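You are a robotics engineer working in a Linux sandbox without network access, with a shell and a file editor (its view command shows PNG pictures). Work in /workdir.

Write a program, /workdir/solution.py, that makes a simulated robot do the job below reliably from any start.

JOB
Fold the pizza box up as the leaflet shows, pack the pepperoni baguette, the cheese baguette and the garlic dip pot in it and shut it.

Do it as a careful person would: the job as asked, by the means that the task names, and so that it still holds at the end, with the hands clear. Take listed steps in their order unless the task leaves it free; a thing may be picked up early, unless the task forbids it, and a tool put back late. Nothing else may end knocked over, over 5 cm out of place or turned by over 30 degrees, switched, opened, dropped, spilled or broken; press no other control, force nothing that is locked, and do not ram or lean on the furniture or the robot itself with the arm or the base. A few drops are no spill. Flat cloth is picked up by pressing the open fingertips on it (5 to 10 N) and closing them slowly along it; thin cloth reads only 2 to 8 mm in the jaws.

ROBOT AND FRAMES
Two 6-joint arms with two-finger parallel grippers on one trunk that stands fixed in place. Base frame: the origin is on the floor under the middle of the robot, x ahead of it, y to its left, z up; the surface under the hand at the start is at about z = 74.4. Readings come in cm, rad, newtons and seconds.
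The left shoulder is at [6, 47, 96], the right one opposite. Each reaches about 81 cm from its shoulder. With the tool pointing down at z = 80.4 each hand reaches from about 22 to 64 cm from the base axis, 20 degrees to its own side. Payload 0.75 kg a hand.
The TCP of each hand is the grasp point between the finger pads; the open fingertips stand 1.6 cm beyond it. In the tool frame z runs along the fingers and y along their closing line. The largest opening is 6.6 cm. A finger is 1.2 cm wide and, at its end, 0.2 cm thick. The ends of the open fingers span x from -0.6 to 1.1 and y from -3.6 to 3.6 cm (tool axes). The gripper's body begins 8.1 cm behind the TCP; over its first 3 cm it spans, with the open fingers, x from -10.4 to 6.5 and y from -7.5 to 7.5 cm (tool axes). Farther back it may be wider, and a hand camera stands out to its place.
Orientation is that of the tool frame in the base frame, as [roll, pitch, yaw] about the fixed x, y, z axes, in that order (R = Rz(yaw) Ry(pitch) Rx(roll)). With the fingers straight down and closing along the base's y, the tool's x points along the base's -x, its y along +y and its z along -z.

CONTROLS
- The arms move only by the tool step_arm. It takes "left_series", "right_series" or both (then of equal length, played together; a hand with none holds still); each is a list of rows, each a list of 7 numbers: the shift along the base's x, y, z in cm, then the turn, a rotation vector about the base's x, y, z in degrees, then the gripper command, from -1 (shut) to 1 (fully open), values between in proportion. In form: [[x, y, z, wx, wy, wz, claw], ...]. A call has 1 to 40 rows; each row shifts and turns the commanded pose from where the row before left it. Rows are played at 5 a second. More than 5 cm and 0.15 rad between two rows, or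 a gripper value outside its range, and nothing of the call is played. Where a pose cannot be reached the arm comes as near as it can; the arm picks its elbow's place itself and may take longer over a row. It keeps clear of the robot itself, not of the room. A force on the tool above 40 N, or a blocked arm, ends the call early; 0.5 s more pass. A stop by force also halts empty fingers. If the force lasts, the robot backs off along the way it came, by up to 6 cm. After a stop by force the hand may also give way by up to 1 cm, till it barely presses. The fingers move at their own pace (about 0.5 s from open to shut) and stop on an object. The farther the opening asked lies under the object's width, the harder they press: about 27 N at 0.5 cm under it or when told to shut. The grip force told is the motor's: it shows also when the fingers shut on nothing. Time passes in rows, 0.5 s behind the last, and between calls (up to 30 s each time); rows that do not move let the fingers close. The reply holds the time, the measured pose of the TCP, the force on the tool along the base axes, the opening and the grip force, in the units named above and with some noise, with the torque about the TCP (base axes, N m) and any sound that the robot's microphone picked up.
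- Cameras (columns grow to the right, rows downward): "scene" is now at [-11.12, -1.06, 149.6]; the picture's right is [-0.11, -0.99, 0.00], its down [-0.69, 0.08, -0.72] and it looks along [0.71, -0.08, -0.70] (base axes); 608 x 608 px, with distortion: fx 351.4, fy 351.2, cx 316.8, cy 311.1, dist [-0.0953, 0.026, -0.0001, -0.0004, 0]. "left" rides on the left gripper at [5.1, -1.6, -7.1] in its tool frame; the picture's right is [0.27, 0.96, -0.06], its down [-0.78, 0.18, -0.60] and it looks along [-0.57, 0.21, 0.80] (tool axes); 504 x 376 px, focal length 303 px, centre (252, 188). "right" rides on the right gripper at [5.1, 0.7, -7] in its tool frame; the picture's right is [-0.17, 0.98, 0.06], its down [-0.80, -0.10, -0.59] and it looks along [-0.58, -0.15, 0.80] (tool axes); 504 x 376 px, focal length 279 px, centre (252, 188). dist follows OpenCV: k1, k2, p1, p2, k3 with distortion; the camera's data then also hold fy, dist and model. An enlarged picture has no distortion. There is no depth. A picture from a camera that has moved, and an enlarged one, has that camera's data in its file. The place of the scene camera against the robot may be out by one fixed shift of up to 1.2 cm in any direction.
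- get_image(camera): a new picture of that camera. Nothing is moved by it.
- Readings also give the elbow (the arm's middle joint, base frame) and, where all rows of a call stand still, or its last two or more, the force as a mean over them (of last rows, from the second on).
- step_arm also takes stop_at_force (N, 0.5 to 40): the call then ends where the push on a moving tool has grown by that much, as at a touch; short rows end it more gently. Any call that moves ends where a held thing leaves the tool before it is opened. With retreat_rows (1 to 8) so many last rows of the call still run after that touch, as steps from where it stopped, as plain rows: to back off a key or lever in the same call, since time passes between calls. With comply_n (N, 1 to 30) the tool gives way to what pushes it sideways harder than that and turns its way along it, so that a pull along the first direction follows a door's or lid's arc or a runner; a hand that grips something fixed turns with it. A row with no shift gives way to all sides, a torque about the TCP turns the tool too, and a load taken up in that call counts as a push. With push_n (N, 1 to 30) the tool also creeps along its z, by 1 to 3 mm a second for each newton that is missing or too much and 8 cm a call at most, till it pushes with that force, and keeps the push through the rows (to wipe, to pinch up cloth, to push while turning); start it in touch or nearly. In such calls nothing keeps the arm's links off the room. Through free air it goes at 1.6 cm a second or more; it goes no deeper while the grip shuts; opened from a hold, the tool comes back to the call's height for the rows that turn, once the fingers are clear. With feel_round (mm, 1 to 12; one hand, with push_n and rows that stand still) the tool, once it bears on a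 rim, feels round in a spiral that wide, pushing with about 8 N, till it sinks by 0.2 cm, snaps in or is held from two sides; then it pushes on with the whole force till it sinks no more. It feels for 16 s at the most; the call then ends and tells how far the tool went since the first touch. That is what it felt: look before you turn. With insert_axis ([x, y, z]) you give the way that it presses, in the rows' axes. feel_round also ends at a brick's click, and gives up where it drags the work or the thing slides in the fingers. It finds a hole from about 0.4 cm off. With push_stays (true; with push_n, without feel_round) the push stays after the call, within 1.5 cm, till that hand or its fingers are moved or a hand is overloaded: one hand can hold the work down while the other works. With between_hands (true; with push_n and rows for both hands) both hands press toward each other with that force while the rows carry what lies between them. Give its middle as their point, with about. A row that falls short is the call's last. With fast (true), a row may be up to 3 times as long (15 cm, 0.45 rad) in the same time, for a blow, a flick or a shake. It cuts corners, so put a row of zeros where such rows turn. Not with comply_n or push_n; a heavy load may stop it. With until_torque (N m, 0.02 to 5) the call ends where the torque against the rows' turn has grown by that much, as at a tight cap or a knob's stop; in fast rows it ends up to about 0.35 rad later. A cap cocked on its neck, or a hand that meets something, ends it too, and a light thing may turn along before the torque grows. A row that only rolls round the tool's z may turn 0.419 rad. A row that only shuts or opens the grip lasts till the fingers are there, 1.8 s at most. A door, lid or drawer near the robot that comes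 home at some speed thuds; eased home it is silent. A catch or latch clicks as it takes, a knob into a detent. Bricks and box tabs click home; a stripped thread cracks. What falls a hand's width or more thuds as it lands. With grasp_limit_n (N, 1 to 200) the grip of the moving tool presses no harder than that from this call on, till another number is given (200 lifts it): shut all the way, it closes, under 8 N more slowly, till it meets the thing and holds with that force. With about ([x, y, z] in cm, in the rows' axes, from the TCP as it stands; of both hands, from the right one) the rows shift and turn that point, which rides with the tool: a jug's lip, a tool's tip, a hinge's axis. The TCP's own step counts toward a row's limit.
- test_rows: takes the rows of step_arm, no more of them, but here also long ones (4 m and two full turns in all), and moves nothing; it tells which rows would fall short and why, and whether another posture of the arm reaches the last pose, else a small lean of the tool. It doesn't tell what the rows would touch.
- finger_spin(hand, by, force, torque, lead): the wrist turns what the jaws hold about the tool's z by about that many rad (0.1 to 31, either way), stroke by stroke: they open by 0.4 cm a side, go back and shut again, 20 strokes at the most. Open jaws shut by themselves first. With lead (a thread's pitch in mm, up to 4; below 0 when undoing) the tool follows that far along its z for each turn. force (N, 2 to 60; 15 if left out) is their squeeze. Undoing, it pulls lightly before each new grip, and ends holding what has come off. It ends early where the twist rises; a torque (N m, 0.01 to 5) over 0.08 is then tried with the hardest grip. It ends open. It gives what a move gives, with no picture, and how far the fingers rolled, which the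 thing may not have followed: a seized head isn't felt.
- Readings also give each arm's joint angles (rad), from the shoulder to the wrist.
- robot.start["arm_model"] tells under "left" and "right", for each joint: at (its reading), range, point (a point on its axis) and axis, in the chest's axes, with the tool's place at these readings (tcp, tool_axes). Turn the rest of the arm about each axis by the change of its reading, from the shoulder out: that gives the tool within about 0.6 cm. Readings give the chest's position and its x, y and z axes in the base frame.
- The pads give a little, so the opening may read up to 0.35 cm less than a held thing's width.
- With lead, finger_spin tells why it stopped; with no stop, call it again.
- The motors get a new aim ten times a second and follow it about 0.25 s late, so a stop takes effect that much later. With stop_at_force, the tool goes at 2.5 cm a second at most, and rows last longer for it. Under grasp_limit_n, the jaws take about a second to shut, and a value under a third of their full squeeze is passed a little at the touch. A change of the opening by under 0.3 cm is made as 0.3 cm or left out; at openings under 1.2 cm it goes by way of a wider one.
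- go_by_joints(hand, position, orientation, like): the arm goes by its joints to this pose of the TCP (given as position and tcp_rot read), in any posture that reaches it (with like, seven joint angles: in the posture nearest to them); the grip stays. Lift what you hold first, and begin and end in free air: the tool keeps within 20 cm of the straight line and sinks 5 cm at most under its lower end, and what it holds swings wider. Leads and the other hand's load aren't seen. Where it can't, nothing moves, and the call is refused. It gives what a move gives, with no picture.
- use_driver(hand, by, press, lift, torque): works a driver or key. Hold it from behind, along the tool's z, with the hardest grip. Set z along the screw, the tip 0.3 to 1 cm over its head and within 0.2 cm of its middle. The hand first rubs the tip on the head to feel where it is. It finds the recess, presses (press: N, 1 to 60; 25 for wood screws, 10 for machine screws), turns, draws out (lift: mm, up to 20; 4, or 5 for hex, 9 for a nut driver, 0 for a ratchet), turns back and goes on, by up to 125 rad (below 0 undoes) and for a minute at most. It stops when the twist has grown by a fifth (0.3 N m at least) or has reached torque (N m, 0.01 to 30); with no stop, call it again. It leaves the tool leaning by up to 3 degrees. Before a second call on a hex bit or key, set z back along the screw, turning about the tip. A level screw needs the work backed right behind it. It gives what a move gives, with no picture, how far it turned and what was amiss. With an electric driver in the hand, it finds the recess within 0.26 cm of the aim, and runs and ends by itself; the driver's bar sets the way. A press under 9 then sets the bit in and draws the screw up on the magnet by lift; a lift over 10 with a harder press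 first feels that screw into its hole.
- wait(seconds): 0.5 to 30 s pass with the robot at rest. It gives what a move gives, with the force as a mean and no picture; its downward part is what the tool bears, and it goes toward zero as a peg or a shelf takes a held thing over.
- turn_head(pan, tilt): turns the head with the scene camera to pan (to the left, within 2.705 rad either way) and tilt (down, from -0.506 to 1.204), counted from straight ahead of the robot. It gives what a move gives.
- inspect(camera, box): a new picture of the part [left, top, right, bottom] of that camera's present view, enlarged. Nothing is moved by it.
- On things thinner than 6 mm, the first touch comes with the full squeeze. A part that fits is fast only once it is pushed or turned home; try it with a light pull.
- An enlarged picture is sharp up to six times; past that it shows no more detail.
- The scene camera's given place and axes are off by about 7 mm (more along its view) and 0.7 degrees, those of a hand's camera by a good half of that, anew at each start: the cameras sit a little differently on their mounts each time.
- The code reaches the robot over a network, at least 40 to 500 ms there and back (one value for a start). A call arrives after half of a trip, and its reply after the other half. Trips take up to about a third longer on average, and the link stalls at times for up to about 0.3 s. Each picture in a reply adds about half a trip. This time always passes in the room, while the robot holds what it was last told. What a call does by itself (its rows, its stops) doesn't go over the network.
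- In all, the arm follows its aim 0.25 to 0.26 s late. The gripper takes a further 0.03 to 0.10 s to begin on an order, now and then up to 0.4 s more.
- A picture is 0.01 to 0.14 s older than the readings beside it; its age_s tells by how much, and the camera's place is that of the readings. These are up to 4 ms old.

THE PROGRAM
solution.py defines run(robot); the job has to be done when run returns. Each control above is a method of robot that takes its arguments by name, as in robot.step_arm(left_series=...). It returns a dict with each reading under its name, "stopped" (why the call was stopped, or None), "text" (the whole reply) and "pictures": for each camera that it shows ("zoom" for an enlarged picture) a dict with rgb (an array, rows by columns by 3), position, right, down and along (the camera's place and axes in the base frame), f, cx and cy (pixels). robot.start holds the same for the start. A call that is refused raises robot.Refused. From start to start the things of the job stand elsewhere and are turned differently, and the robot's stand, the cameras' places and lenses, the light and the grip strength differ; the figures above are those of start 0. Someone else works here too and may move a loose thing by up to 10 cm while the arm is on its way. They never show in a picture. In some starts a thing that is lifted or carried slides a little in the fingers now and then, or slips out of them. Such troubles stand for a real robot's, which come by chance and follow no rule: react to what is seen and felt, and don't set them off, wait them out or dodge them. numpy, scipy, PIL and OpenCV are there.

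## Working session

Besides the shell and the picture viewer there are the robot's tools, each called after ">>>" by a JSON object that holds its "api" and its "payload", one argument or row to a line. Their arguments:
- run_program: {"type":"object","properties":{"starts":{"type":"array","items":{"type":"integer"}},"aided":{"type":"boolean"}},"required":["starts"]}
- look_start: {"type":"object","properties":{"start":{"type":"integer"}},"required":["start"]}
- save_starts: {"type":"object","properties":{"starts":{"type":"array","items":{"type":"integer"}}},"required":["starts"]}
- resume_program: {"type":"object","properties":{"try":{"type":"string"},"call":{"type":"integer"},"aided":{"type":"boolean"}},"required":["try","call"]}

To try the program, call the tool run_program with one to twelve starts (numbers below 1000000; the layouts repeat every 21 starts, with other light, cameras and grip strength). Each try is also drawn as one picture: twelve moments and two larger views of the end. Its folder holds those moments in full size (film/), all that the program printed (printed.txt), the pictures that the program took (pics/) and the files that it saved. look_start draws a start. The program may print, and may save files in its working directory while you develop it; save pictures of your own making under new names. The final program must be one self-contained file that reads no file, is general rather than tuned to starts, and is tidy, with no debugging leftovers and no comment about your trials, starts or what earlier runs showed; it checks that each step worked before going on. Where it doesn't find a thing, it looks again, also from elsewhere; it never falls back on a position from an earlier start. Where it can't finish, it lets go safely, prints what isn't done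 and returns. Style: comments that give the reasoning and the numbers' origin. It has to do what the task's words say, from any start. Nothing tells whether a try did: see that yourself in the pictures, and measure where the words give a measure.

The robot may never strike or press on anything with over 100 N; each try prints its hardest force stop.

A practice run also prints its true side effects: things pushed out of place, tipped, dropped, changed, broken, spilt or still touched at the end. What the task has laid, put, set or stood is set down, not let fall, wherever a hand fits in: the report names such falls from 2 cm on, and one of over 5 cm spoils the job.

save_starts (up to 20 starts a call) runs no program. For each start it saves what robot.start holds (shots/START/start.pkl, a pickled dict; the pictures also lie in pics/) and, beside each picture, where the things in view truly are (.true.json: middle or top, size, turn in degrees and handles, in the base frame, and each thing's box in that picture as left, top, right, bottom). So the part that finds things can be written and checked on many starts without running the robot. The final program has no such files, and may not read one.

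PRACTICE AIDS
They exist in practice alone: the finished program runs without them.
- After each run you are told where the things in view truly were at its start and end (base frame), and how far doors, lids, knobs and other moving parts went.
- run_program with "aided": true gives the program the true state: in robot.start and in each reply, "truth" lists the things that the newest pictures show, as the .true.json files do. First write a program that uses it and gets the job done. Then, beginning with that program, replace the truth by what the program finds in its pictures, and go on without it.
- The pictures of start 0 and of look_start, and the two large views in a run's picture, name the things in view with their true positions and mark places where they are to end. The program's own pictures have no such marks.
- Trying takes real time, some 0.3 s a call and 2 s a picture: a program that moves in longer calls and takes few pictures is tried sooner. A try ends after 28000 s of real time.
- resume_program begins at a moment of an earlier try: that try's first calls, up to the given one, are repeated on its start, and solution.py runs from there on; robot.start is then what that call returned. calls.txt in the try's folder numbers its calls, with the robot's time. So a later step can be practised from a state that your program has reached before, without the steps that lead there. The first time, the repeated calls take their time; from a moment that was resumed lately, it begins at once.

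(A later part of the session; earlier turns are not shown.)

```bash
cd /workdir && wc -l src/* && cat build.sh && cat dev/wrap.py
```

```text
  192 src/a_arm.py
  113 src/b_box.py
  310 src/c_vision.py
  295 src/d_rig.py
  156 src/d_setup.py
  354 src/e_fold.py
  174 src/f_pack.py
 1594 total
# sh build.sh            final
# sh build.sh dev [LAST [RUN CALL]]
cat src/*.py > solution.py
if [ "$1" = dev ]; then cat dev/wrap.py >> solution.py; echo "LAST=${2:-9}" >> solution.py
if [ -n "$3" ]; then echo "RESUME=('$3',$4)"; else echo "RESUME=None"; fi >> solution.py; fi
python3 -m py_compile solution.py

# ======== development wrapper
import pickle,sys,os,time as _t,traceback
np.set_printoptions(precision=2,suppress=True,linewidth=250)
_SH={'left side':'sL','right side':'sR','left front ear':'feL','right front ear':'feR','left back ear':'beL','right back ear':'beR','front wall':'fw','wall top':'top','inner wall':'in','back wall':'bw','lid':'lid','left lid wing':'wL','right lid wing':'wR','lid flap':'flap'}
_MINE={'sL':'near side','sR':'far side','feL':'near front ear','feR':'far front ear','beL':'near back ear','beR':'far back ear','fw':'front wall','top':'top strip','in':'inner wall','bw':'back wall','lid':'lid','wL':'near wing','wR':'far wing','flap':'flap'}
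def _log(*a,f='log.txt'):
    for g in {f,'v.txt'}: print(*a,file=open(g,'a'))
def _where():
    f=sys._getframe(); 
    while f and (f.f_code.co_name.startswith(('_','<')) or hasattr(Rig,f.f_code.co_name)): f=f.f_back
    return f.f_code.co_name
class _Proxy:
    def __init__(s,r): s.r=r; s.start=r.start; s.Refused=r.Refused; s.n=0; s.T={}; s.shown={}; s.note(r.start); s.rig=None
    def note(s,r):
        s.time=r.get('time',s.__dict__.get('time',0))
        for t in r.get('truth') or []:
            n='cuplid' if t['name']=='lid' else t['name'].replace('pizza box ',''); s.T[_SH.get(n,n)]=t
    def angles(s):
        sw=(lambda n:n.translate(str.maketrans('LR','RL'))) if s.rig.box.lid_side<0 else (lambda n:n)
        return {n:s.T[sw(n)]['now'] for n in _MINE if sw(n) in s.T}
    def __getattr__(s,name):
        def _call(**k):
            r=getattr(s.r,name)(**k); s.n+=1; s.note(r)
            for key in r:
                if 'reach' in key or key=='heard' or (key=='stopped' and r[key]): _log('   !',s.n,_where(),key[:10],str(r[key])[:85])
            return r
        return _call
def _wrap(name,before=None,after=None):
    f=getattr(Rig,name)
    def _g(self,*a,**k):
        if type(self) is Rehearsal: return f(self,*a,**k)
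        _P.rig=self
        if before: before(self,*a,**k)
        r=f(self,*a,**k)
        if after: after(self,r,*a,**k)
        return r
    setattr(Rig,name,_g)
def _save(rig): pickle.dump((([a.__dict__ for a in rig.arms],rig.box and (rig.box.origin,rig.box.yaw,rig.box.lid_side,rig.box.angles),rig.camera_tilt),_P.step),open(f'st{_P.n}.pkl','wb'))
def _attempt(rig,move,*g,**k):
    _save(rig); _log(f'@{_P.n} t={_P.time:.0f}',getattr(move,'func',move).__name__,*['%g,%g,%g'%(*v.origin[:2],v.yaw) if isinstance(v,Box) else (v.centre.round(1),round(v.yaw),round(v.width,1).item()) if isinstance(v,Food) else '' if isinstance(v,tuple) else v for v in getattr(move,'keywords',{}).values()])
def _off(b,t):
    if not t: return []
    d=b.origin[:2]-t['centre'][:2]; d0=_P.shown.setdefault('d0',d)
    return ['POSERR',d-d0] if np.linalg.norm(d-d0)>.3 else []
def _new(n,v):
    r=abs(_P.shown.get('w'+n,1e3)-v)>4; _P.shown['w'+n]=v; return r
def _surveyed(rig,r,*groups,**k):
    b=rig.box; t=_P.T.get('pizza box'); A=_P.angles(); names=[n for g in groups for n in g]+['lid']*(_P.step==4)
    _log('   =',b.origin[:2].round(1),'%.0f'%b.yaw,*_off(b,t),*[f"{n}={b.angles[m]:.0f}"+(f"({A[n]:.0f})" if n in A else '') for n,m in _MINE.items() if m in names or (abs(b.angles[m]-A.get(n,b.angles[m]))>8 and _new(n,A[n]))],'p%d'%max(int(f.split('_')[0]) for f in os.listdir('pics')))
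def _went(rig,r,arm,*spots,**k):
    A=_P.angles(); t=_P.T.get('pizza box'); b=rig.box
    if t: A.update(x=t['centre'][0]*10,y=t['centre'][1]*10,yaw=t['yaw'],tilt=t['tilt'])
    ch={n:v for n,v in A.items() if abs(v-_P.shown.get(n,0))>1.4}; _P.shown.update(ch)
    _log('     ',_P.n,_where()[:12],arm.name[0],np.round(spots[-1].point,1),'e',((arm.pose()[0]-rig.pose(spots[-1],arm.flip)[0])@b.basis).round(1),'F',(arm.force@b.basis).astype(int),'w%.1f'%arm.opening,*[f'{n}={v:.0f}' for n,v in ch.items()],f='v.txt')
def _chose(rig,r,arm,way,*c,**k):
    st=max(rig.strain(arm,*rig.pose(s,arm.flip)[:2],walls=k.get('walls')) for s in way(*r))
    _log('     chose',_where(),arm.name[0],r,arm.flip,'strain %.1f'%st,f='log.txt' if st>.5 else 'v.txt')
_wrap('attempt',_attempt); _wrap('survey',None,_surveyed); _wrap('go',None,_went); _wrap('choose',None,_chose)
_wrap('bear_down',None,lambda rig,r,arm,push:_log('      press',arm.name[0],rig.box.local(arm.pose()[0]),f='v.txt'))
_cal=calibrate
def calibrate(hand,shots):
    e,fit=_cal(hand,shots); _log('cal',hand,len(shots),'%.2f'%fit,np.degrees(e[:6]).round(1),e[6:12].round(1)); return e,fit
_lfb=look_for_blank
def look_for_blank(rig):
    _lfb(rig); _save(rig)
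    thirds=[rig.enlarged(np.array(list(product((18,82),(y,y+50),rig.box.origin[2:])))) for y in (-75,15)]
    _log('food',*['%d,%d:%.1f/%.2f'%(*rig.box.place([*f.centre,0])[:2],f.width,f.colour) for w in (POT,CHEESE) for f in find_food(thirds,rig.box,w)])
_print=print
def print(*a,**k):
    if 'file' in k: _print(*a,**k)
    else: _log('   #',*a)
_run=run; _STEPS=['set_up','fold_sides','fold_ears','fold_front','fold_lid_edges','pack','shut']
def run(robot):
    global _P
    _P=_Proxy(robot); first=0; state=None
    if RESUME:
        state,first=pickle.load(open(f'/workdir/runs/{RESUME[0]}/st{RESUME[1]}.pkl','rb')); _P.n=RESUME[1]; _P.start=_P.wait(seconds=.5)
    def _mk(i,f):
        def _step(rig):
            _P.rig=rig; _P.step=i
            if i==0 and state: [a.__dict__.update(d) for a,d in zip(rig.arms,state[0])]; rig.box=Box(*state[1]); rig.camera_tilt=state[2]; rig.overview=rig.picture('scene')
            if i>=first and i<=LAST: _save(rig); _log(f'@{_P.n} STEP',f.__name__); f(rig)
        return _step
    for i,n in enumerate(_STEPS): globals()[n]=_mk(i,globals()[n])
    try: _run(_P)
    except Exception: _log(traceback.format_exc()[-900:])
    _log('END',_P.n,'t=%.0f'%_P.time,*([f'{n}={v:.0f}' for n,v in _P.angles().items()] if _P.rig.box else []))
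```

```bash
cd /workdir && cat src/a_arm.py src/b_box.py
```

```text
import copy
from collections import namedtuple
from contextlib import suppress
from functools import partial
from itertools import product

import cv2
import numpy as np
from scipy.spatial.distance import cdist
from scipy.spatial.transform import Rotation

HANDS = ("left", "right")
X, Y, Z = np.eye(3)


class Failed(Exception):
    """A step of the job could not be done."""


class Retry(Exception):
    """This go at a step has gone amiss; let go, look and begin it again."""


def rot(vector):
    """Matrix of a rotation vector (rad)."""
    return cv2.Rodrigues(np.asarray(vector, float))[0]


def turn(axis, degrees):
    return rot(np.radians(degrees) * np.asarray(axis, float))


def rotvec(matrix):
    return Rotation.from_matrix(matrix).as_rotvec()


def unit(vector):
    return np.asarray(vector, float) / np.linalg.norm(vector)


# ------------------------------------------------------------------ the arms

# Lengths (cm) and the upper arm's crank (rad), from robot.start["arm_model"].
SHOULDER = {"left": np.array([6.0, 47.0, 96.0]), "right": np.array([6.0, -47.0, 96.0])}
UPPER_ARM, CRANK, FOREARM, HAND = 30.585, 0.196, 30.0, 19.97
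LOWER_LIMIT = np.array([-3.05, -1.81, 0.03, -3.05, -1.83, -3.05])
UPPER_LIMIT = np.array([3.05, 1.22, 3.10, 3.05, 2.19, 3.05])
# All poses below are those of the point midway between the fingertips. This is
# its place in the tool frame, as the hand cameras see the fingers' ends.
TIP = np.array([0.2, 0.0, 1.52])
OPEN = 6.6
# The soft joints' stiffness (N m/rad), from the lag between command and reading.
STIFFNESS = np.array([65.0, 180.0, 182.0, 24.0, 78.0, 10.0])


def friction_limits(q):
    """Motor torques (N m) that turn the joints back and on; the shoulder's grow with its load."""
    load = max(np.sin(q[1] + CRANK), 0)
    return (-np.array([0.2, 1.63 + 2.65 * load, 1.4, 0.09, 0.3, 0.04]),
            np.array([0.2, 0.82 + 1.3 * load, 1.2, 0.09, 0.3, 0.04]))


def forward(hand, q):
    """TCP, tool axes and Jacobian (per metre) at the joint angles q."""
    waist = rot(q[0] * Z)
    elbow = SHOULDER[hand] + waist @ rot((q[1] + CRANK) * Y)[:, 2] * UPPER_ARM
    fore = waist @ rot((q[1] + q[2]) * Y)
    wrist = elbow + fore[:, 2] * FOREARM
    rolled = fore @ rot(q[3] * Z)
    axes = rolled @ rot(q[4] * Y) @ rot(q[5] * Z)
    tcp = wrist + axes[:, 2] * HAND
    joint_axes = np.array([Z, waist[:, 1], waist[:, 1], fore[:, 2], rolled[:, 1], axes[:, 2]])
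    levers = tcp - np.array([SHOULDER[hand], SHOULDER[hand], elbow, wrist, wrist, wrist])
    return tcp, axes, np.vstack([np.cross(joint_axes, levers / 100).T, joint_axes.T])


def inverse(hand, tcp, axes):
    """Joint angles with the elbow up; beyond its reach the arm comes out straight."""
    wrist = tcp - axes[:, 2] * HAND - SHOULDER[hand]
    cosine = (wrist @ wrist - UPPER_ARM ** 2 - FOREARM ** 2) / (2 * UPPER_ARM * FOREARM)
    bend = np.arccos(np.clip(cosine, -1, 1))
    waist = np.arctan2(wrist[1], wrist[0])
    upper = np.arctan2(np.hypot(*wrist[:2]), wrist[2]) - np.arctan2(
        FOREARM * np.sin(bend), UPPER_ARM + FOREARM * np.cos(bend))
    m = (rot(waist * Z) @ rot((upper + bend) * Y)).T @ axes
    return np.array([waist, upper - CRANK, bend + CRANK, np.arctan2(m[1, 2], m[0, 2]),
                     np.arccos(np.clip(m[2, 2], -1, 1)), np.arctan2(m[2, 1], -m[2, 0])])


class Arm:
    """One arm: where its fingertips truly are, and the rows that take them along a path."""

    def __init__(self, name):
        self.name = name
        # True less read: six joint angles, the arm's place, the camera's place and turn on its bracket.
        self.errors = np.zeros(15)
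        self.flip = 1                   # -1 while the hand works turned half round its fingers' axis
        self.width = OPEN               # the opening last asked for
        self.push = np.zeros(3)         # the force last asked for
        self.friction = np.zeros(6)
        self.aim = self.command = None

    def read(self, reply):
        self.tcp = np.array(reply[self.name + "_position"])
        self.axes = Rotation.from_euler("xyz", reply[self.name + "_tcp_rot"]).as_matrix()
        self.q = inverse(self.name, self.tcp, self.axes)
        self.opening = reply[self.name + "_grip_width"]
        self.force = np.array(reply[self.name + "_contact_force"])
        self.moment = np.array(reply[self.name + "_ft_torque"])
        # The force reading is the torque of the first three motors, carried to the wrist.
        jacobian = forward(self.name, self.q)[2]
        at_wrist = jacobian[:3, :3].T - np.cross(jacobian[3:, :3].T, self.axes[:, 2] * HAND / 100)
        self.torque = -at_wrist @ self.force

    def pose(self):
        """True place of the fingertips' middle, and the true tool axes."""
        tcp, axes, _ = forward(self.name, self.q + self.errors[:6])
        return tcp + self.errors[6:9] + axes @ TIP, axes

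    def joints(self, tip, axes):
        """The readings at which the fingertips truly have this pose."""
        return inverse(self.name, tip - axes @ TIP - self.errors[6:9], axes) - self.errors[:6]

    def command_for(self, q, torque):
        """The pose to command so that the joints rest at q while they exert this torque."""
        return forward(self.name, q + torque / STIFFNESS)[:2]

    def carry_on(self):
        """Plan on from the measured pose, keeping up whatever force holds the hand there."""
        self.aim = self.pose()
        self.command = self.command_for(self.q, self.friction + forward(self.name, self.q)[2][:3].T @ self.push)

    def relax(self):
        """Plan on from the measured pose, and let the next row take the force off."""
        self.aim = self.pose()
        torque = np.r_[self.torque, self.friction[3:]]
        # The waist has next to no friction: what it reads unloaded is noise (0.3 N m).
        torque[0] *= abs(torque[0]) > 0.8
        self.command = self.command_for(self.q, torque)
        self.friction = np.clip(torque, *friction_limits(self.q))
        self.push = np.zeros(3)

    def rows(self, samples):
        """Rows for step_arm. Each joint is led by its friction and by the force asked for."""
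        rows, before = [], self.joints(*self.aim)
        for tip, axes, width, push in samples:
            q = self.joints(tip, axes)
            # A joint that has to move 2 mrad (1 mm at the hand) gets the whole lead.
            low, high = friction_limits(q)
            self.friction = np.clip(self.friction + (q - before) / 0.002 * (high - low), low, high)
            command = self.command_for(q, self.friction + forward(self.name, q)[2][:3].T @ push)
            row = np.r_[command[0] - self.command[0], np.degrees(rotvec(command[1] @ self.command[1].T))]
            # step_arm takes 5 cm and 8.6 degrees to a row.
            parts = int(np.ceil(max(np.linalg.norm(row[:3]) / 4.9, np.linalg.norm(row[3:]) / 8.5, 1)))
            rows += [[*(row / parts).tolist(), float(np.clip(2 * width / OPEN - 1, -1, 1))]] * parts
            self.aim, self.command, self.width, self.push, before = (tip, axes), command, width, push, q
        return rows


class Path:
    """The way of one hand, one sample to a row: fingertips, axes, opening, force exerted."""

    def __init__(self, arm):
        self.arm = arm
        self.tip, self.axes = arm.aim
        self.width, self.push = arm.width, arm.push
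        self.samples = []

    def to(self, tip=None, axes=None, width=None, push=None, step=2.5, rows=1):
        """Go straight on, by at most `step` cm and 0.12 rad a row."""
        tip = self.tip if tip is None else np.asarray(tip, float)
        axes = self.axes if axes is None else axes
        width = self.width if width is None else width
        push = self.push if push is None else np.asarray(push, float)
        spin = rotvec(axes @ self.axes.T)
        count = int(np.ceil(max(rows, np.linalg.norm(tip - self.tip) / step, np.linalg.norm(spin) / 0.12)))
        for t in np.arange(1, count + 1) / count:
            self.samples.append((self.tip + t * (tip - self.tip), rot(t * spin) @ self.axes,
                                 self.width + t * (width - self.width), self.push + t * (push - self.push)))
        self.tip, self.axes, self.width, self.push = tip, axes, width, push
        return self

    def swing(self, tip, axes, width=None):
        """Go straight on in free air, rolling the wrist the way that stays within its range."""
        first, last = self.arm.joints(self.tip, self.axes), self.arm.joints(tip, axes)
        roll = last[5] - first[5]
        start, start_axes = self.tip, self.axes
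        lean = rotvec(axes @ rot(-roll * Z) @ start_axes.T)
        count = int(np.ceil(max(1, np.linalg.norm(tip - start) / 3, (abs(roll) + np.linalg.norm(lean)) / 0.118)))
        for t in np.arange(1, count + 1) / count:
            self.to(start + t * (tip - start), rot(t * lean) @ start_axes @ rot(t * roll * Z), width, step=3.1)
        return self


# ------------------------------------------------------------------- the box

# The box frame lies on the table under the middle of the base: x runs away from
# the robot, y toward the lid. Where the lid lies to the right it is a mirrored
# frame, so the same moves serve with the hands' parts swapped.
NEAR, FAR = -1, 1
WHICH = {NEAR: "near", FAR: "far"}
# Measures (cm) of the blank, taken from enlarged pictures of it lying flat.
CARD = 0.3
SIDE_X, WING_X, EAR_Y, WALL_Y, LID_Y, FLAP_Y = 10.17, 9.7, 10.33, 10.66, 15.45, 35.74
WALL, STRIP, LID, WING = 4.8, 0.69, 20.3, 4.0


def blank():
    """The panels: name -> (parent, a point of its crease, the way it extends, its outline)."""
    def whole(half):
        return half + [(-x, y) for x, y in half[::-1]]

    panels = {
        "base": (None, (0, 0), Y, whole([(SIDE_X, -WALL_Y), (SIDE_X, WALL_Y)])),
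        "front wall": ("base", (0, -WALL_Y), -Y, whole([(10.25, -15.46), (10.25, -WALL_Y)])),
        "top strip": ("front wall", (0, -15.46), -Y, whole([(9.9, -16.15), (9.9, -15.46)])),
        "inner wall": ("top strip", (0, -16.15), -Y, whole(
            [(3.75, -20.65), (4.0, -20.95), (7.15, -20.95), (7.4, -20.65), (9.6, -20.65), (9.9, -16.15)])),
        "back wall": ("base", (0, WALL_Y), Y, whole([(10.25, WALL_Y), (10.25, LID_Y)])),
        "lid": ("back wall", (0, LID_Y), Y, whole([(9.85, LID_Y), (9.85, FLAP_Y)])),
        "flap": ("lid", (0, FLAP_Y), Y, whole([(9.3, FLAP_Y), (8.1, 39.75)])),
    }
    for s, which in WHICH.items():
        for name, parent, (x, y), outward, outline in (
                ("side", "base", (SIDE_X, 0), s * X,
                 [(SIDE_X, -EAR_Y), (14.97, -EAR_Y), (14.97, EAR_Y), (SIDE_X, EAR_Y)]),
                ("front ear", f"{which} side", (0, -EAR_Y), -Y,
                 [(10.45, -16.25), (13.75, -16.25), (14.8, -14.25), (14.8, -EAR_Y), (10.45, -EAR_Y)]),
                ("back ear", f"{which} side", (0, EAR_Y), Y,
                 [(10.45, EAR_Y), (14.8, EAR_Y), (14.8, 13.8), (13.75, 15.8), (10.45, 15.8)]),
                ("wing", "lid", (WING_X, 0), s * X, [(WING_X, 15.95), (10.6, 16.2), (11.45, 16.8), (12.45, 18.05),
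                                                     (13.7, 20.4), (13.7, 33.5), (WING_X, 35.1)])):
            panels[f"{which} {name}"] = parent, (s * x, y), outward, [(s * u, v) for u, v in outline[::s]]
    return panels


def rim_samples(spacing=0.5):
    """Points along all outlines of the flat blank: panel's number, place, outward direction, cut or creased."""
    samples = []
    for number, (name, (*_, outline)) in enumerate(PANELS.items()):
        creases = [panel[1:3] for other, panel in PANELS.items() if panel[0] and name in (other, panel[0])]
        corners = np.c_[outline, np.zeros(len(outline))]
        for a, b in zip(corners, np.roll(corners, -1, 0)):
            cut = all(abs((np.array([a, b]) - (*point, 0)) @ outward).max() > 0.2 for point, outward in creases)
            count = int(np.linalg.norm(b - a) / spacing)
            samples += [(number, a + (i + 0.5) / count * (b - a), unit(np.cross(b - a, Z)), cut) for i in range(count)]
    return [np.array(column) for column in zip(*samples)]


PANELS = blank()
CREASES = list(PANELS)[1:]
RIM_PANEL, RIM_POINT, RIM_OUTWARD, RIM_CUT = rim_samples()


def rising(outward, degrees):
    """The way a panel extends once it is folded by this much; 90 more gives its inner face's normal."""
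    return outward * np.cos(np.radians(degrees)) + Z * np.sin(np.radians(degrees))


def on_card(crease, outward, *links, off=0.0):
    """The point that is reached from a crease over (fold, length) links, `off` from the card on its outside."""
    point, total = np.array([*crease, CARD / 2]), 0
    for degrees, length in links:
        total += degrees
        point = point + length * rising(outward, total)
    return point - off * rising(outward, total + 90)


class Box:
    """Where the box lies and how far each crease is folded (degrees)."""

    def __init__(self, origin, yaw, lid_side, angles=None):
        self.origin, self.yaw, self.lid_side = np.asarray(origin, float), yaw, lid_side
        self.basis = turn(Z, yaw) @ np.diag([1.0, lid_side, 1.0])
        self.angles = angles or dict.fromkeys(CREASES, 0.0)

    def moved(self, shift=(0, 0, 0), yaw=0.0, angles=()):
        return Box(self.origin + shift, self.yaw + yaw, self.lid_side, {**self.angles, **dict(angles)})

    def place(self, points):
        return np.asarray(points, float) @ self.basis.T + self.origin

    def local(self, points):
        return (np.asarray(points, float) - self.origin) @ self.basis

    def frames(self):
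        """For each panel, the matrix and shift that take a point of the flat blank to the room."""
        frames = {"base": (self.basis, self.origin + Z * CARD / 2)}
        for name in CREASES:
            parent, crease, (x, y, _), _ = PANELS[name]
            matrix, shift = frames[parent]
            folded = matrix @ turn((y, -x, 0), self.angles[name])
            frames[name] = folded, shift + (matrix - folded)[:, :2] @ crease
        return [np.array(column) for column in zip(*frames.values())]

    def rim(self):
        """The rim samples in the room: place (in the middle of the card), outward direction, panel's normal."""
        matrix, shift = (part[RIM_PANEL] for part in self.frames())
        return (np.einsum("nij,nj->ni", matrix, RIM_POINT) + shift,
                np.einsum("nij,nj->ni", matrix, RIM_OUTWARD), matrix[:, :, 2])

    def corners(self):
        """For each panel, the corners of both its faces in the room."""
        return [np.array([(x, y, z * CARD / 2) for x, y in panel[3] for z in (-1, 1)]) @ matrix.T + shift
                for panel, matrix, shift in zip(PANELS.values(), *self.frames())]
```

```bash
cd /workdir && cat src/c_vision.py
```

```text
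# -------------------------------------------------------------- the pictures

# Tint is red less blue, over the light. Card has 0.3 to 0.45; the table has none, even in shadow.
CARD_TINT = 0.17


class Picture:
    """A picture with its camera. Its colours are scaled so that the pale table comes out as (1, 1, 1)."""

    def __init__(self, data):
        self.position = np.array(data["position"], float)
        self.axes = np.array([data["right"], data["down"], data["along"]], float).T
        self.focal = np.array([data["f"], data.get("fy", data["f"])])
        self.centre = np.array([data["cx"], data["cy"]]) - 0.5
        self.distortion = data.get("dist", (0, 0))[:2]
        rgb = cv2.GaussianBlur(np.asarray(data["rgb"], np.float32), (0, 0), 0.8) + 1
        # Card, food and the black arms all have less blue in them than the table.
        self.rgb = rgb / np.median(rgb[rgb[..., 2] >= np.percentile(rgb[..., 2], 85)], axis=0)
        self.light = self.rgb.mean(2)
        self.warmth = self.rgb[..., 0] - self.rgb[..., 2]

    def seen_from(self, position, axes):
        other = copy.copy(self)
        other.position, other.axes = position, axes
        return other

    def project(self, points):
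        ray = (points - self.position) @ self.axes
        xy = np.clip(ray[..., :2] / np.maximum(ray[..., 2:], 0.1), -30, 30)
        r2 = (xy * xy).sum(-1, keepdims=True)
        return xy * (1 + self.distortion[0] * r2 + self.distortion[1] * r2 * r2) * self.focal + self.centre

    def silhouette(self, box):
        mask = np.zeros(self.light.shape, np.uint8)
        for corners in box.corners():
            cv2.fillConvexPoly(mask, cv2.convexHull(np.round(self.project(corners) * 8).astype(np.int32)), 1, shift=3)
        return mask

    def outline(self, box):
        """The rim samples that stand against the table: numbers, outer face (+-1), pixels, outward normals."""
        points, outward, normal = box.rim()
        pixels = self.project(points)
        along = self.project(points + 0.05 * np.cross(outward, normal)) - pixels
        across = np.c_[along[:, 1], -along[:, 0]] / (np.linalg.norm(along, axis=1, keepdims=True) + 1e-9)
        across *= np.sign(((self.project(points + 0.05 * outward) - pixels) * across).sum(1, keepdims=True))
        face = np.sign(((self.project(points + 0.05 * normal) - pixels) * across).sum(1, keepdims=True))
        pixels = self.project(points + face * normal * CARD / 2)
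        beyond = pixels[:, None] + np.array([2.5, 5, 8])[:, None] * across[:, None]
        free = np.flatnonzero(~sample(self.silhouette(box), beyond, outside=1).any(1))
        return free, face[free], pixels[free], across[free]

    def card_edges(self, pixels, across, radius):
        """How far out along each normal warm card gives way to grey table, and where it does at all."""
        steps = np.arange(-radius - 4, radius + 4.1, 0.5)
        lines = pixels[:, None] + steps[:, None] * across[:, None]
        light, warmth = sample(self.light, lines), sample(self.warmth, lines)
        tint = warmth / (light + 0.05)
        # The black arms have at most a third of the light of the table.
        border = (tint[:, :-16] > CARD_TINT) & (tint[:, 16:] < 0.6 * tint[:, :-16]) & (light[:, 16:] > 0.42)
        drop = border * np.maximum(warmth[:, 7:-9] - warmth[:, 9:-7] + light[:, 9:-7] - light[:, 7:-9], 0)
        # The edge is the middle of the steepest drop.
        near_peak = drop ** 2 * (abs(np.arange(drop.shape[1]) - drop.argmax(1)[:, None]) <= 3) + 1e-12
        return near_peak @ steps[8:-8] / near_peak.sum(1), drop.max(1) > 0.04


def sample(image, pixels, outside=0):
    """An image's values at a grid of pixels."""
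    if not pixels.size:
        return np.zeros(pixels.shape[:2], image.dtype)
    pixels = pixels.astype(np.float32)
    return cv2.remap(image, pixels[..., 0], pixels[..., 1], cv2.INTER_LINEAR, borderValue=outside)


def align(views, sigma, radii, more=lambda x: []):
    """Find the unknowns x (expected within sigma of 0) that lay the box's outline on the card's edges.

    views(x) lists (picture, box) pairs; more(x) gives further errors in pixels. The edges are
    sought within each of the radii (px) in turn. Returns x and the share of the outline that fits.
    """
    sigma = np.asarray(sigma, float)
    x = np.zeros(len(sigma))
    for radius in radii:
        matches, expected = [], 0
        for picture, box in views(x):
            numbers, face, pixels, across = picture.outline(box)
            out, found = picture.card_edges(pixels, across, radius)
            matches.append((numbers[found], face[found], across[found], ((pixels * across).sum(1) + out)[found]))
            expected += (sample(picture.light, (pixels + 4 * across)[None]) > 0.42).sum()

        def errors(x):
            parts = []
            for (picture, box), (numbers, face, across, target) in zip(views(x), matches):
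                points, _, normal = box.rim()
                pixels = picture.project(points[numbers] + face * normal[numbers] * CARD / 2)
                parts.append((pixels * across).sum(1) - target)
            return np.concatenate(parts + [more(x)])

        error = errors(x)
        slopes = np.array([errors(x + 1e-3 * change) - error for change in np.diag(sigma)]).T / 1e-3
        step = np.zeros(len(x))
        # Reweighted least squares. Neighbouring samples err alike, so each counts as good to 2 px only.
        for scale in np.geomspace(radius, max(radius / 8, 1), 6):
            weighted = slopes.T / (1 + ((error + slopes @ step) / scale) ** 2) / 2 ** 2
            step = -np.linalg.solve(weighted @ slopes + np.eye(len(x)), weighted @ error + x / sigma)
        x = x + step * sigma
    return x, (abs(error + slopes @ step) < 2).sum() / max(expected, 1)


class Plan:
    """A grid of square cells on a level plane, for looking at the table from above."""

    def __init__(self, z, low=(5, -85), high=(90, 75), cell=0.5):
        self.low, self.cell = np.array(low, float), cell
        xs, ys = (np.arange(a, b, cell) for a, b in zip(low, high))
        self.points = np.dstack([*np.meshgrid(xs, ys), np.full((len(ys), len(xs)), z)])

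    def view(self, picture):
        return sample(picture.rgb, picture.project(self.points))

    def cells(self, points):
        return (np.asarray(points)[..., :2] - self.low) / self.cell

    def footprint(self, box):
        mask = np.zeros(self.points.shape[:2], np.uint8)
        for corners in box.corners():
            cv2.fillConvexPoly(mask, cv2.convexHull(np.round(self.cells(corners)).astype(np.int32)), 1)
        return mask

    def disc(self, radius):
        return cv2.getStructuringElement(cv2.MORPH_ELLIPSE, (2 * round(radius / self.cell) + 1,) * 2)


def search(picture, box, yaws, reach):
    """The box shifted (by up to `reach`) and turned to where its silhouette best covers card."""
    plan = Plan(box.origin[2], box.origin[:2] - 50, box.origin[:2] + 50)
    rgb = plan.view(picture)
    tint = (rgb[..., 0] - rgb[..., 2]) / (rgb.mean(2) + 0.05)
    # Card counts for, bare table against, and what is dark (arms, deck, floor) not at all.
    card = ((tint > CARD_TINT) & (tint < 0.8)).astype(np.float32) - ((tint < 0.12) & (rgb.mean(2) > 0.55))
    margin = int(reach / plan.cell)
    card = np.pad(card, margin)
    pixels, best = picture.project(plan.points), (-np.inf, None)
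    for yaw in yaws:
        inside = sample(picture.silhouette(box.moved(yaw=yaw)), pixels)
        pattern = 2 * inside.astype(np.float32) - cv2.dilate(inside, plan.disc(2.5))
        _, score, _, at = cv2.minMaxLoc(cv2.matchTemplate(card, pattern, cv2.TM_CCORR))
        if score > best[0]:
            best = score, box.moved(np.r_[(np.array(at) - margin) * plan.cell, 0], yaw)
    return best[1]


def fit_blank(picture, box, radii):
    """Fit the flat blank's place, the table's height and the camera's tilt, which its known size gives."""
    def views(x):
        return [(picture.seen_from(picture.position, rot([x[4], x[5], 0]) @ picture.axes), box.moved(x[:3], x[3]))]

    x, fit = align(views, [3, 3, 2, 5, 0.012, 0.012], radii)
    return fit, views(x)[0][1], rot([x[4], x[5], 0])


def find_blank(picture):
    """The flat blank, whichever way round it lies, and the share of its outline that fits."""
    guesses = (search(picture, Box((42, 0, 74.4), 0, lid_side), range(-90, 90, 3), 40) for lid_side in (1, -1))
    return max((fit_blank(picture, guess, (8, 5, 3, 3))[:2] for guess in guesses), key=lambda found: found[0])


def fit_box(picture, box, radii):
    """Fit the box's place, and within a few degrees its folds, to its outline against the table."""
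    def views(x):
        return [(picture, box.moved((*x[:2], 0), x[2], {name: box.angles[name] + change
                                                        for name, change in zip(CREASES, x[3:])}))]

    # Only the lid is long enough for its outline to tell its fold; held fixed, it would falsify the box's turn.
    x, fit = align(views, [2, 2, 5] + [6 if name == "lid" else 0.7 for name in CREASES], radii)
    return fit, views(x)[0][1]


def likeliest(picture, boxes):
    """Of several guesses at the folds, the one that the picture bears out best.

    Its silhouette has to cover card and leave the table free, and those of its cut
    edges that face the camera have to lie on the dark lines that the flutes make.
    """
    tint = picture.warmth / (picture.light + 0.05)
    card = (tint > CARD_TINT).astype(np.float32) * (picture.light > 0.25) - (tint < 0.12) * (picture.light > 0.42)
    around = cv2.morphologyEx(picture.light, cv2.MORPH_CLOSE, np.ones((7, 7)))
    lines = cv2.GaussianBlur(np.minimum((1 - picture.light / around) / 0.12, 1), (0, 0), 1.2)
    # A line has to stand out from the card's grain. Along the table every edge casts one, which says nothing.
    within = cv2.erode(cv2.morphologyEx((card > 0).astype(np.uint8), cv2.MORPH_CLOSE, np.ones((7, 7))), np.ones((9, 9)))
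    lines = (lines - 1.4 * np.median(lines[within > 0])) * within
    pixel_area = (np.linalg.norm(boxes[0].origin - picture.position) / picture.focal[0]) ** 2

    def score(box):
        points, outward, _ = box.rim()
        facing = np.clip(outward @ unit(picture.position - box.origin), 0, 0.6) * RIM_CUT
        on_lines = sample(lines, picture.project(points)[None])[0] @ facing
        return 2 * on_lines + pixel_area * card[picture.silhouette(box) > 0].sum()

    return max(boxes, key=score)


def hand_view(picture, hand, q, errors):
    """The picture of a hand's camera, taken at the readings q, from where the camera truly was."""
    read_tcp, read_axes, _ = forward(hand, q)
    tcp, axes, _ = forward(hand, q + errors[:6])
    return picture.seen_from(tcp + errors[6:9] + axes @ ((picture.position - read_tcp) @ read_axes + errors[9:12]),
                             axes @ rot(errors[12:]) @ read_axes.T @ picture.axes)


def calibrate(hand, shots):
    """An arm's errors, from pictures of the flat blank; shots lists (picture, joint readings, blank)."""
    def in_tool_frame(errors):
        picture, q, _ = shots[0]
        tcp, axes, _ = forward(hand, q)
        picture = hand_view(picture, hand, q, np.r_[np.zeros(9), errors[9:]])
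        return picture.seen_from((picture.position - tcp) @ axes, axes.T @ picture.axes)

    # The fingers are what stays dark in all pictures. How far their ends reach
    # in five directions each ties the camera to the fingertips.
    light = np.percentile([picture.light for picture, _, _ in shots], 75, axis=0)
    camera, ends = in_tool_frame(np.zeros(15)), []
    for s in (-1, 1):
        corners = np.array([(x, s * y, 1.55) for x in (-0.2, 0.6) for y in (3.3, 3.45)])
        pixel = camera.project(corners).mean(0)
        ahead = pixel - camera.project(corners + (0, 0.2 * s, -1)).mean(0)
        left, top = np.maximum(pixel.astype(int) - 45, 0)
        window = light[top:top + 90, left:left + 90]
        dark = (window < np.percentile(window, (8, 70)).mean()).astype(np.uint8)
        finger = np.argwhere(cv2.morphologyEx(dark, cv2.MORPH_OPEN, np.ones((2, 2))))[:, ::-1] + (left, top)
        for angle in np.arctan2(ahead[1], ahead[0]) + np.radians([-50, -25, 0, 25, 50]):
            direction = np.array([np.cos(angle), np.sin(angle)])
            ends.append((corners, direction, (finger @ direction).max(initial=-1e3) + 0.3))

    def fingertips(errors):
        camera = in_tool_frame(errors)
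        return [(camera.project(corners) @ direction).max() - seen for corners, direction, seen in ends]

    # Expected: the first joints within a degree and the wrist's within three; the scene
    # camera's own error as a shift; the camera on its bracket as the robot's data say.
    sigma = [0.015] * 3 + [0.05] * 3 + [1.5] * 3 + [0.4] * 3 + [0.008] * 3
    return align(lambda errors: [(hand_view(picture, hand, q, errors), box) for picture, q, box in shots],
                 sigma, (45, 45, 30, 20, 12, 6, 4, 3), fingertips)


class Table:
    """How much room there is on the table round the box."""

    def __init__(self, picture, box):
        self.plan = plan = Plan(box.origin[2])
        rgb = plan.view(picture)
        light = rgb.mean(2)
        covered = cv2.dilate(sample(picture.silhouette(box), picture.project(plan.points)), plan.disc(1.5)) > 0
        # The table is pale, grey and smooth; the floor is greenish and speckled, and the white leaflet has an outline.
        bare = ((light > 0.5) & (np.ptp(rgb, axis=2) < 0.12 * light) & (rgb[..., 1] < 1.025 * light)
                & (cv2.morphologyEx(light, cv2.MORPH_GRADIENT, np.ones((3, 3))) < 0.09 * light))
        parts = cv2.connectedComponents(cv2.morphologyEx((bare | covered).astype(np.uint8), cv2.MORPH_OPEN, plan.disc(2)))[1]
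        free = parts == np.median(parts[covered])
        wide = cv2.morphologyEx((free & ~covered).astype(np.uint8), cv2.MORPH_OPEN, plan.disc(2))
        top = np.zeros(light.shape, np.uint8)
        cv2.fillConvexPoly(top, cv2.convexHull(np.argwhere(wide.T)), 1)
        # Specks and slivers are shadows; the smallest thing is 4.5 cm across.
        things = cv2.morphologyEx(top * ~free, cv2.MORPH_OPEN, plan.disc(1.5))
        self.room = cv2.distanceTransform(1 - things, cv2.DIST_L2, 5) * plan.cell
        # The smooth part ends 0.7 cm short of the edge.
        self.inside = 0.7 + plan.cell * (cv2.distanceTransform(top, cv2.DIST_L2, 5) - cv2.distanceTransform(1 - top, cv2.DIST_L2, 5))

    def at(self, points):
        """How far the points are from the nearest thing, and how far inside the table's edge."""
        cells = self.plan.cells(points).reshape(1, -1, 2)
        return sample(self.room, cells)[0], sample(self.inside, cells, outside=-20)[0]


PEPPERONI, CHEESE, POT = "pepperoni baguette", "cheese baguette", "garlic dip pot"
# A thing in the box frame: its middle, its length's turn from y, its width, and how red or green it is.
Food = namedtuple("Food", "centre yaw width colour")


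def find_food(pictures, box, name):
    """All that has the colour and size of a baguette, or of the pot's green lid, within the arms' reach."""
    plan = Plan(box.origin[2] + (2.3 if name == POT else 1.6), (15, -75), (85, 65), 0.15)
    red, green, blue = np.max([plan.view(picture) for picture in pictures], 0).transpose(2, 0, 1)
    light = (red + green + blue) / 3 + 0.05
    if name == POT:
        # The lid is glossy: under a highlight only a trace of its green is left.
        colour = (green - np.maximum(red, blue)) / light
        mask, lengths = colour > 0.04, (3, 7.5)
    else:
        # This is 0.3 for cheese and 0.8 for pepperoni.
        colour = np.clip((red - green) / np.maximum(red - blue, 0.1), 0, 1)
        mask, lengths = (red - blue > 0.55 * light) & (light > 0.25), (9, 17)
    # Filling the outline takes in toppings and print; wearing it down by 1 cm parts neighbours that touch.
    filled = np.zeros(mask.shape, np.uint8)
    closed = cv2.morphologyEx(mask.astype(np.uint8), cv2.MORPH_CLOSE, plan.disc(0.2))
    for outline in cv2.findContours(closed, cv2.RETR_EXTERNAL, cv2.CHAIN_APPROX_NONE)[0]:
        cv2.fillPoly(filled, [cv2.convexHull(outline) if name == POT else outline], 1)
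    count, cores = cv2.connectedComponents(cv2.erode(filled, plan.disc(1)))
    found = []
    for number in range(1, count):
        patch = cv2.dilate((cores == number).astype(np.uint8), plan.disc(1)) > 0
        points = box.local(plan.points[patch])[:, :2]
        spread, axes = np.linalg.eigh(np.cov(points.T))
        width, length = np.ptp(points @ axes, axis=0)
        # Toppings and print set food apart from a bottle of one colour.
        low, high = np.percentile(colour[cores == number], (15, 80))
        if 3 < width < 7 and lengths[0] < length < lengths[1] and high > 1.15 * low:
            yaw = np.degrees(np.arctan2(axes[1, 1], axes[0, 1])) % 180 - 90
            found.append(Food(points.mean(0), yaw, width, high))
    return found
```

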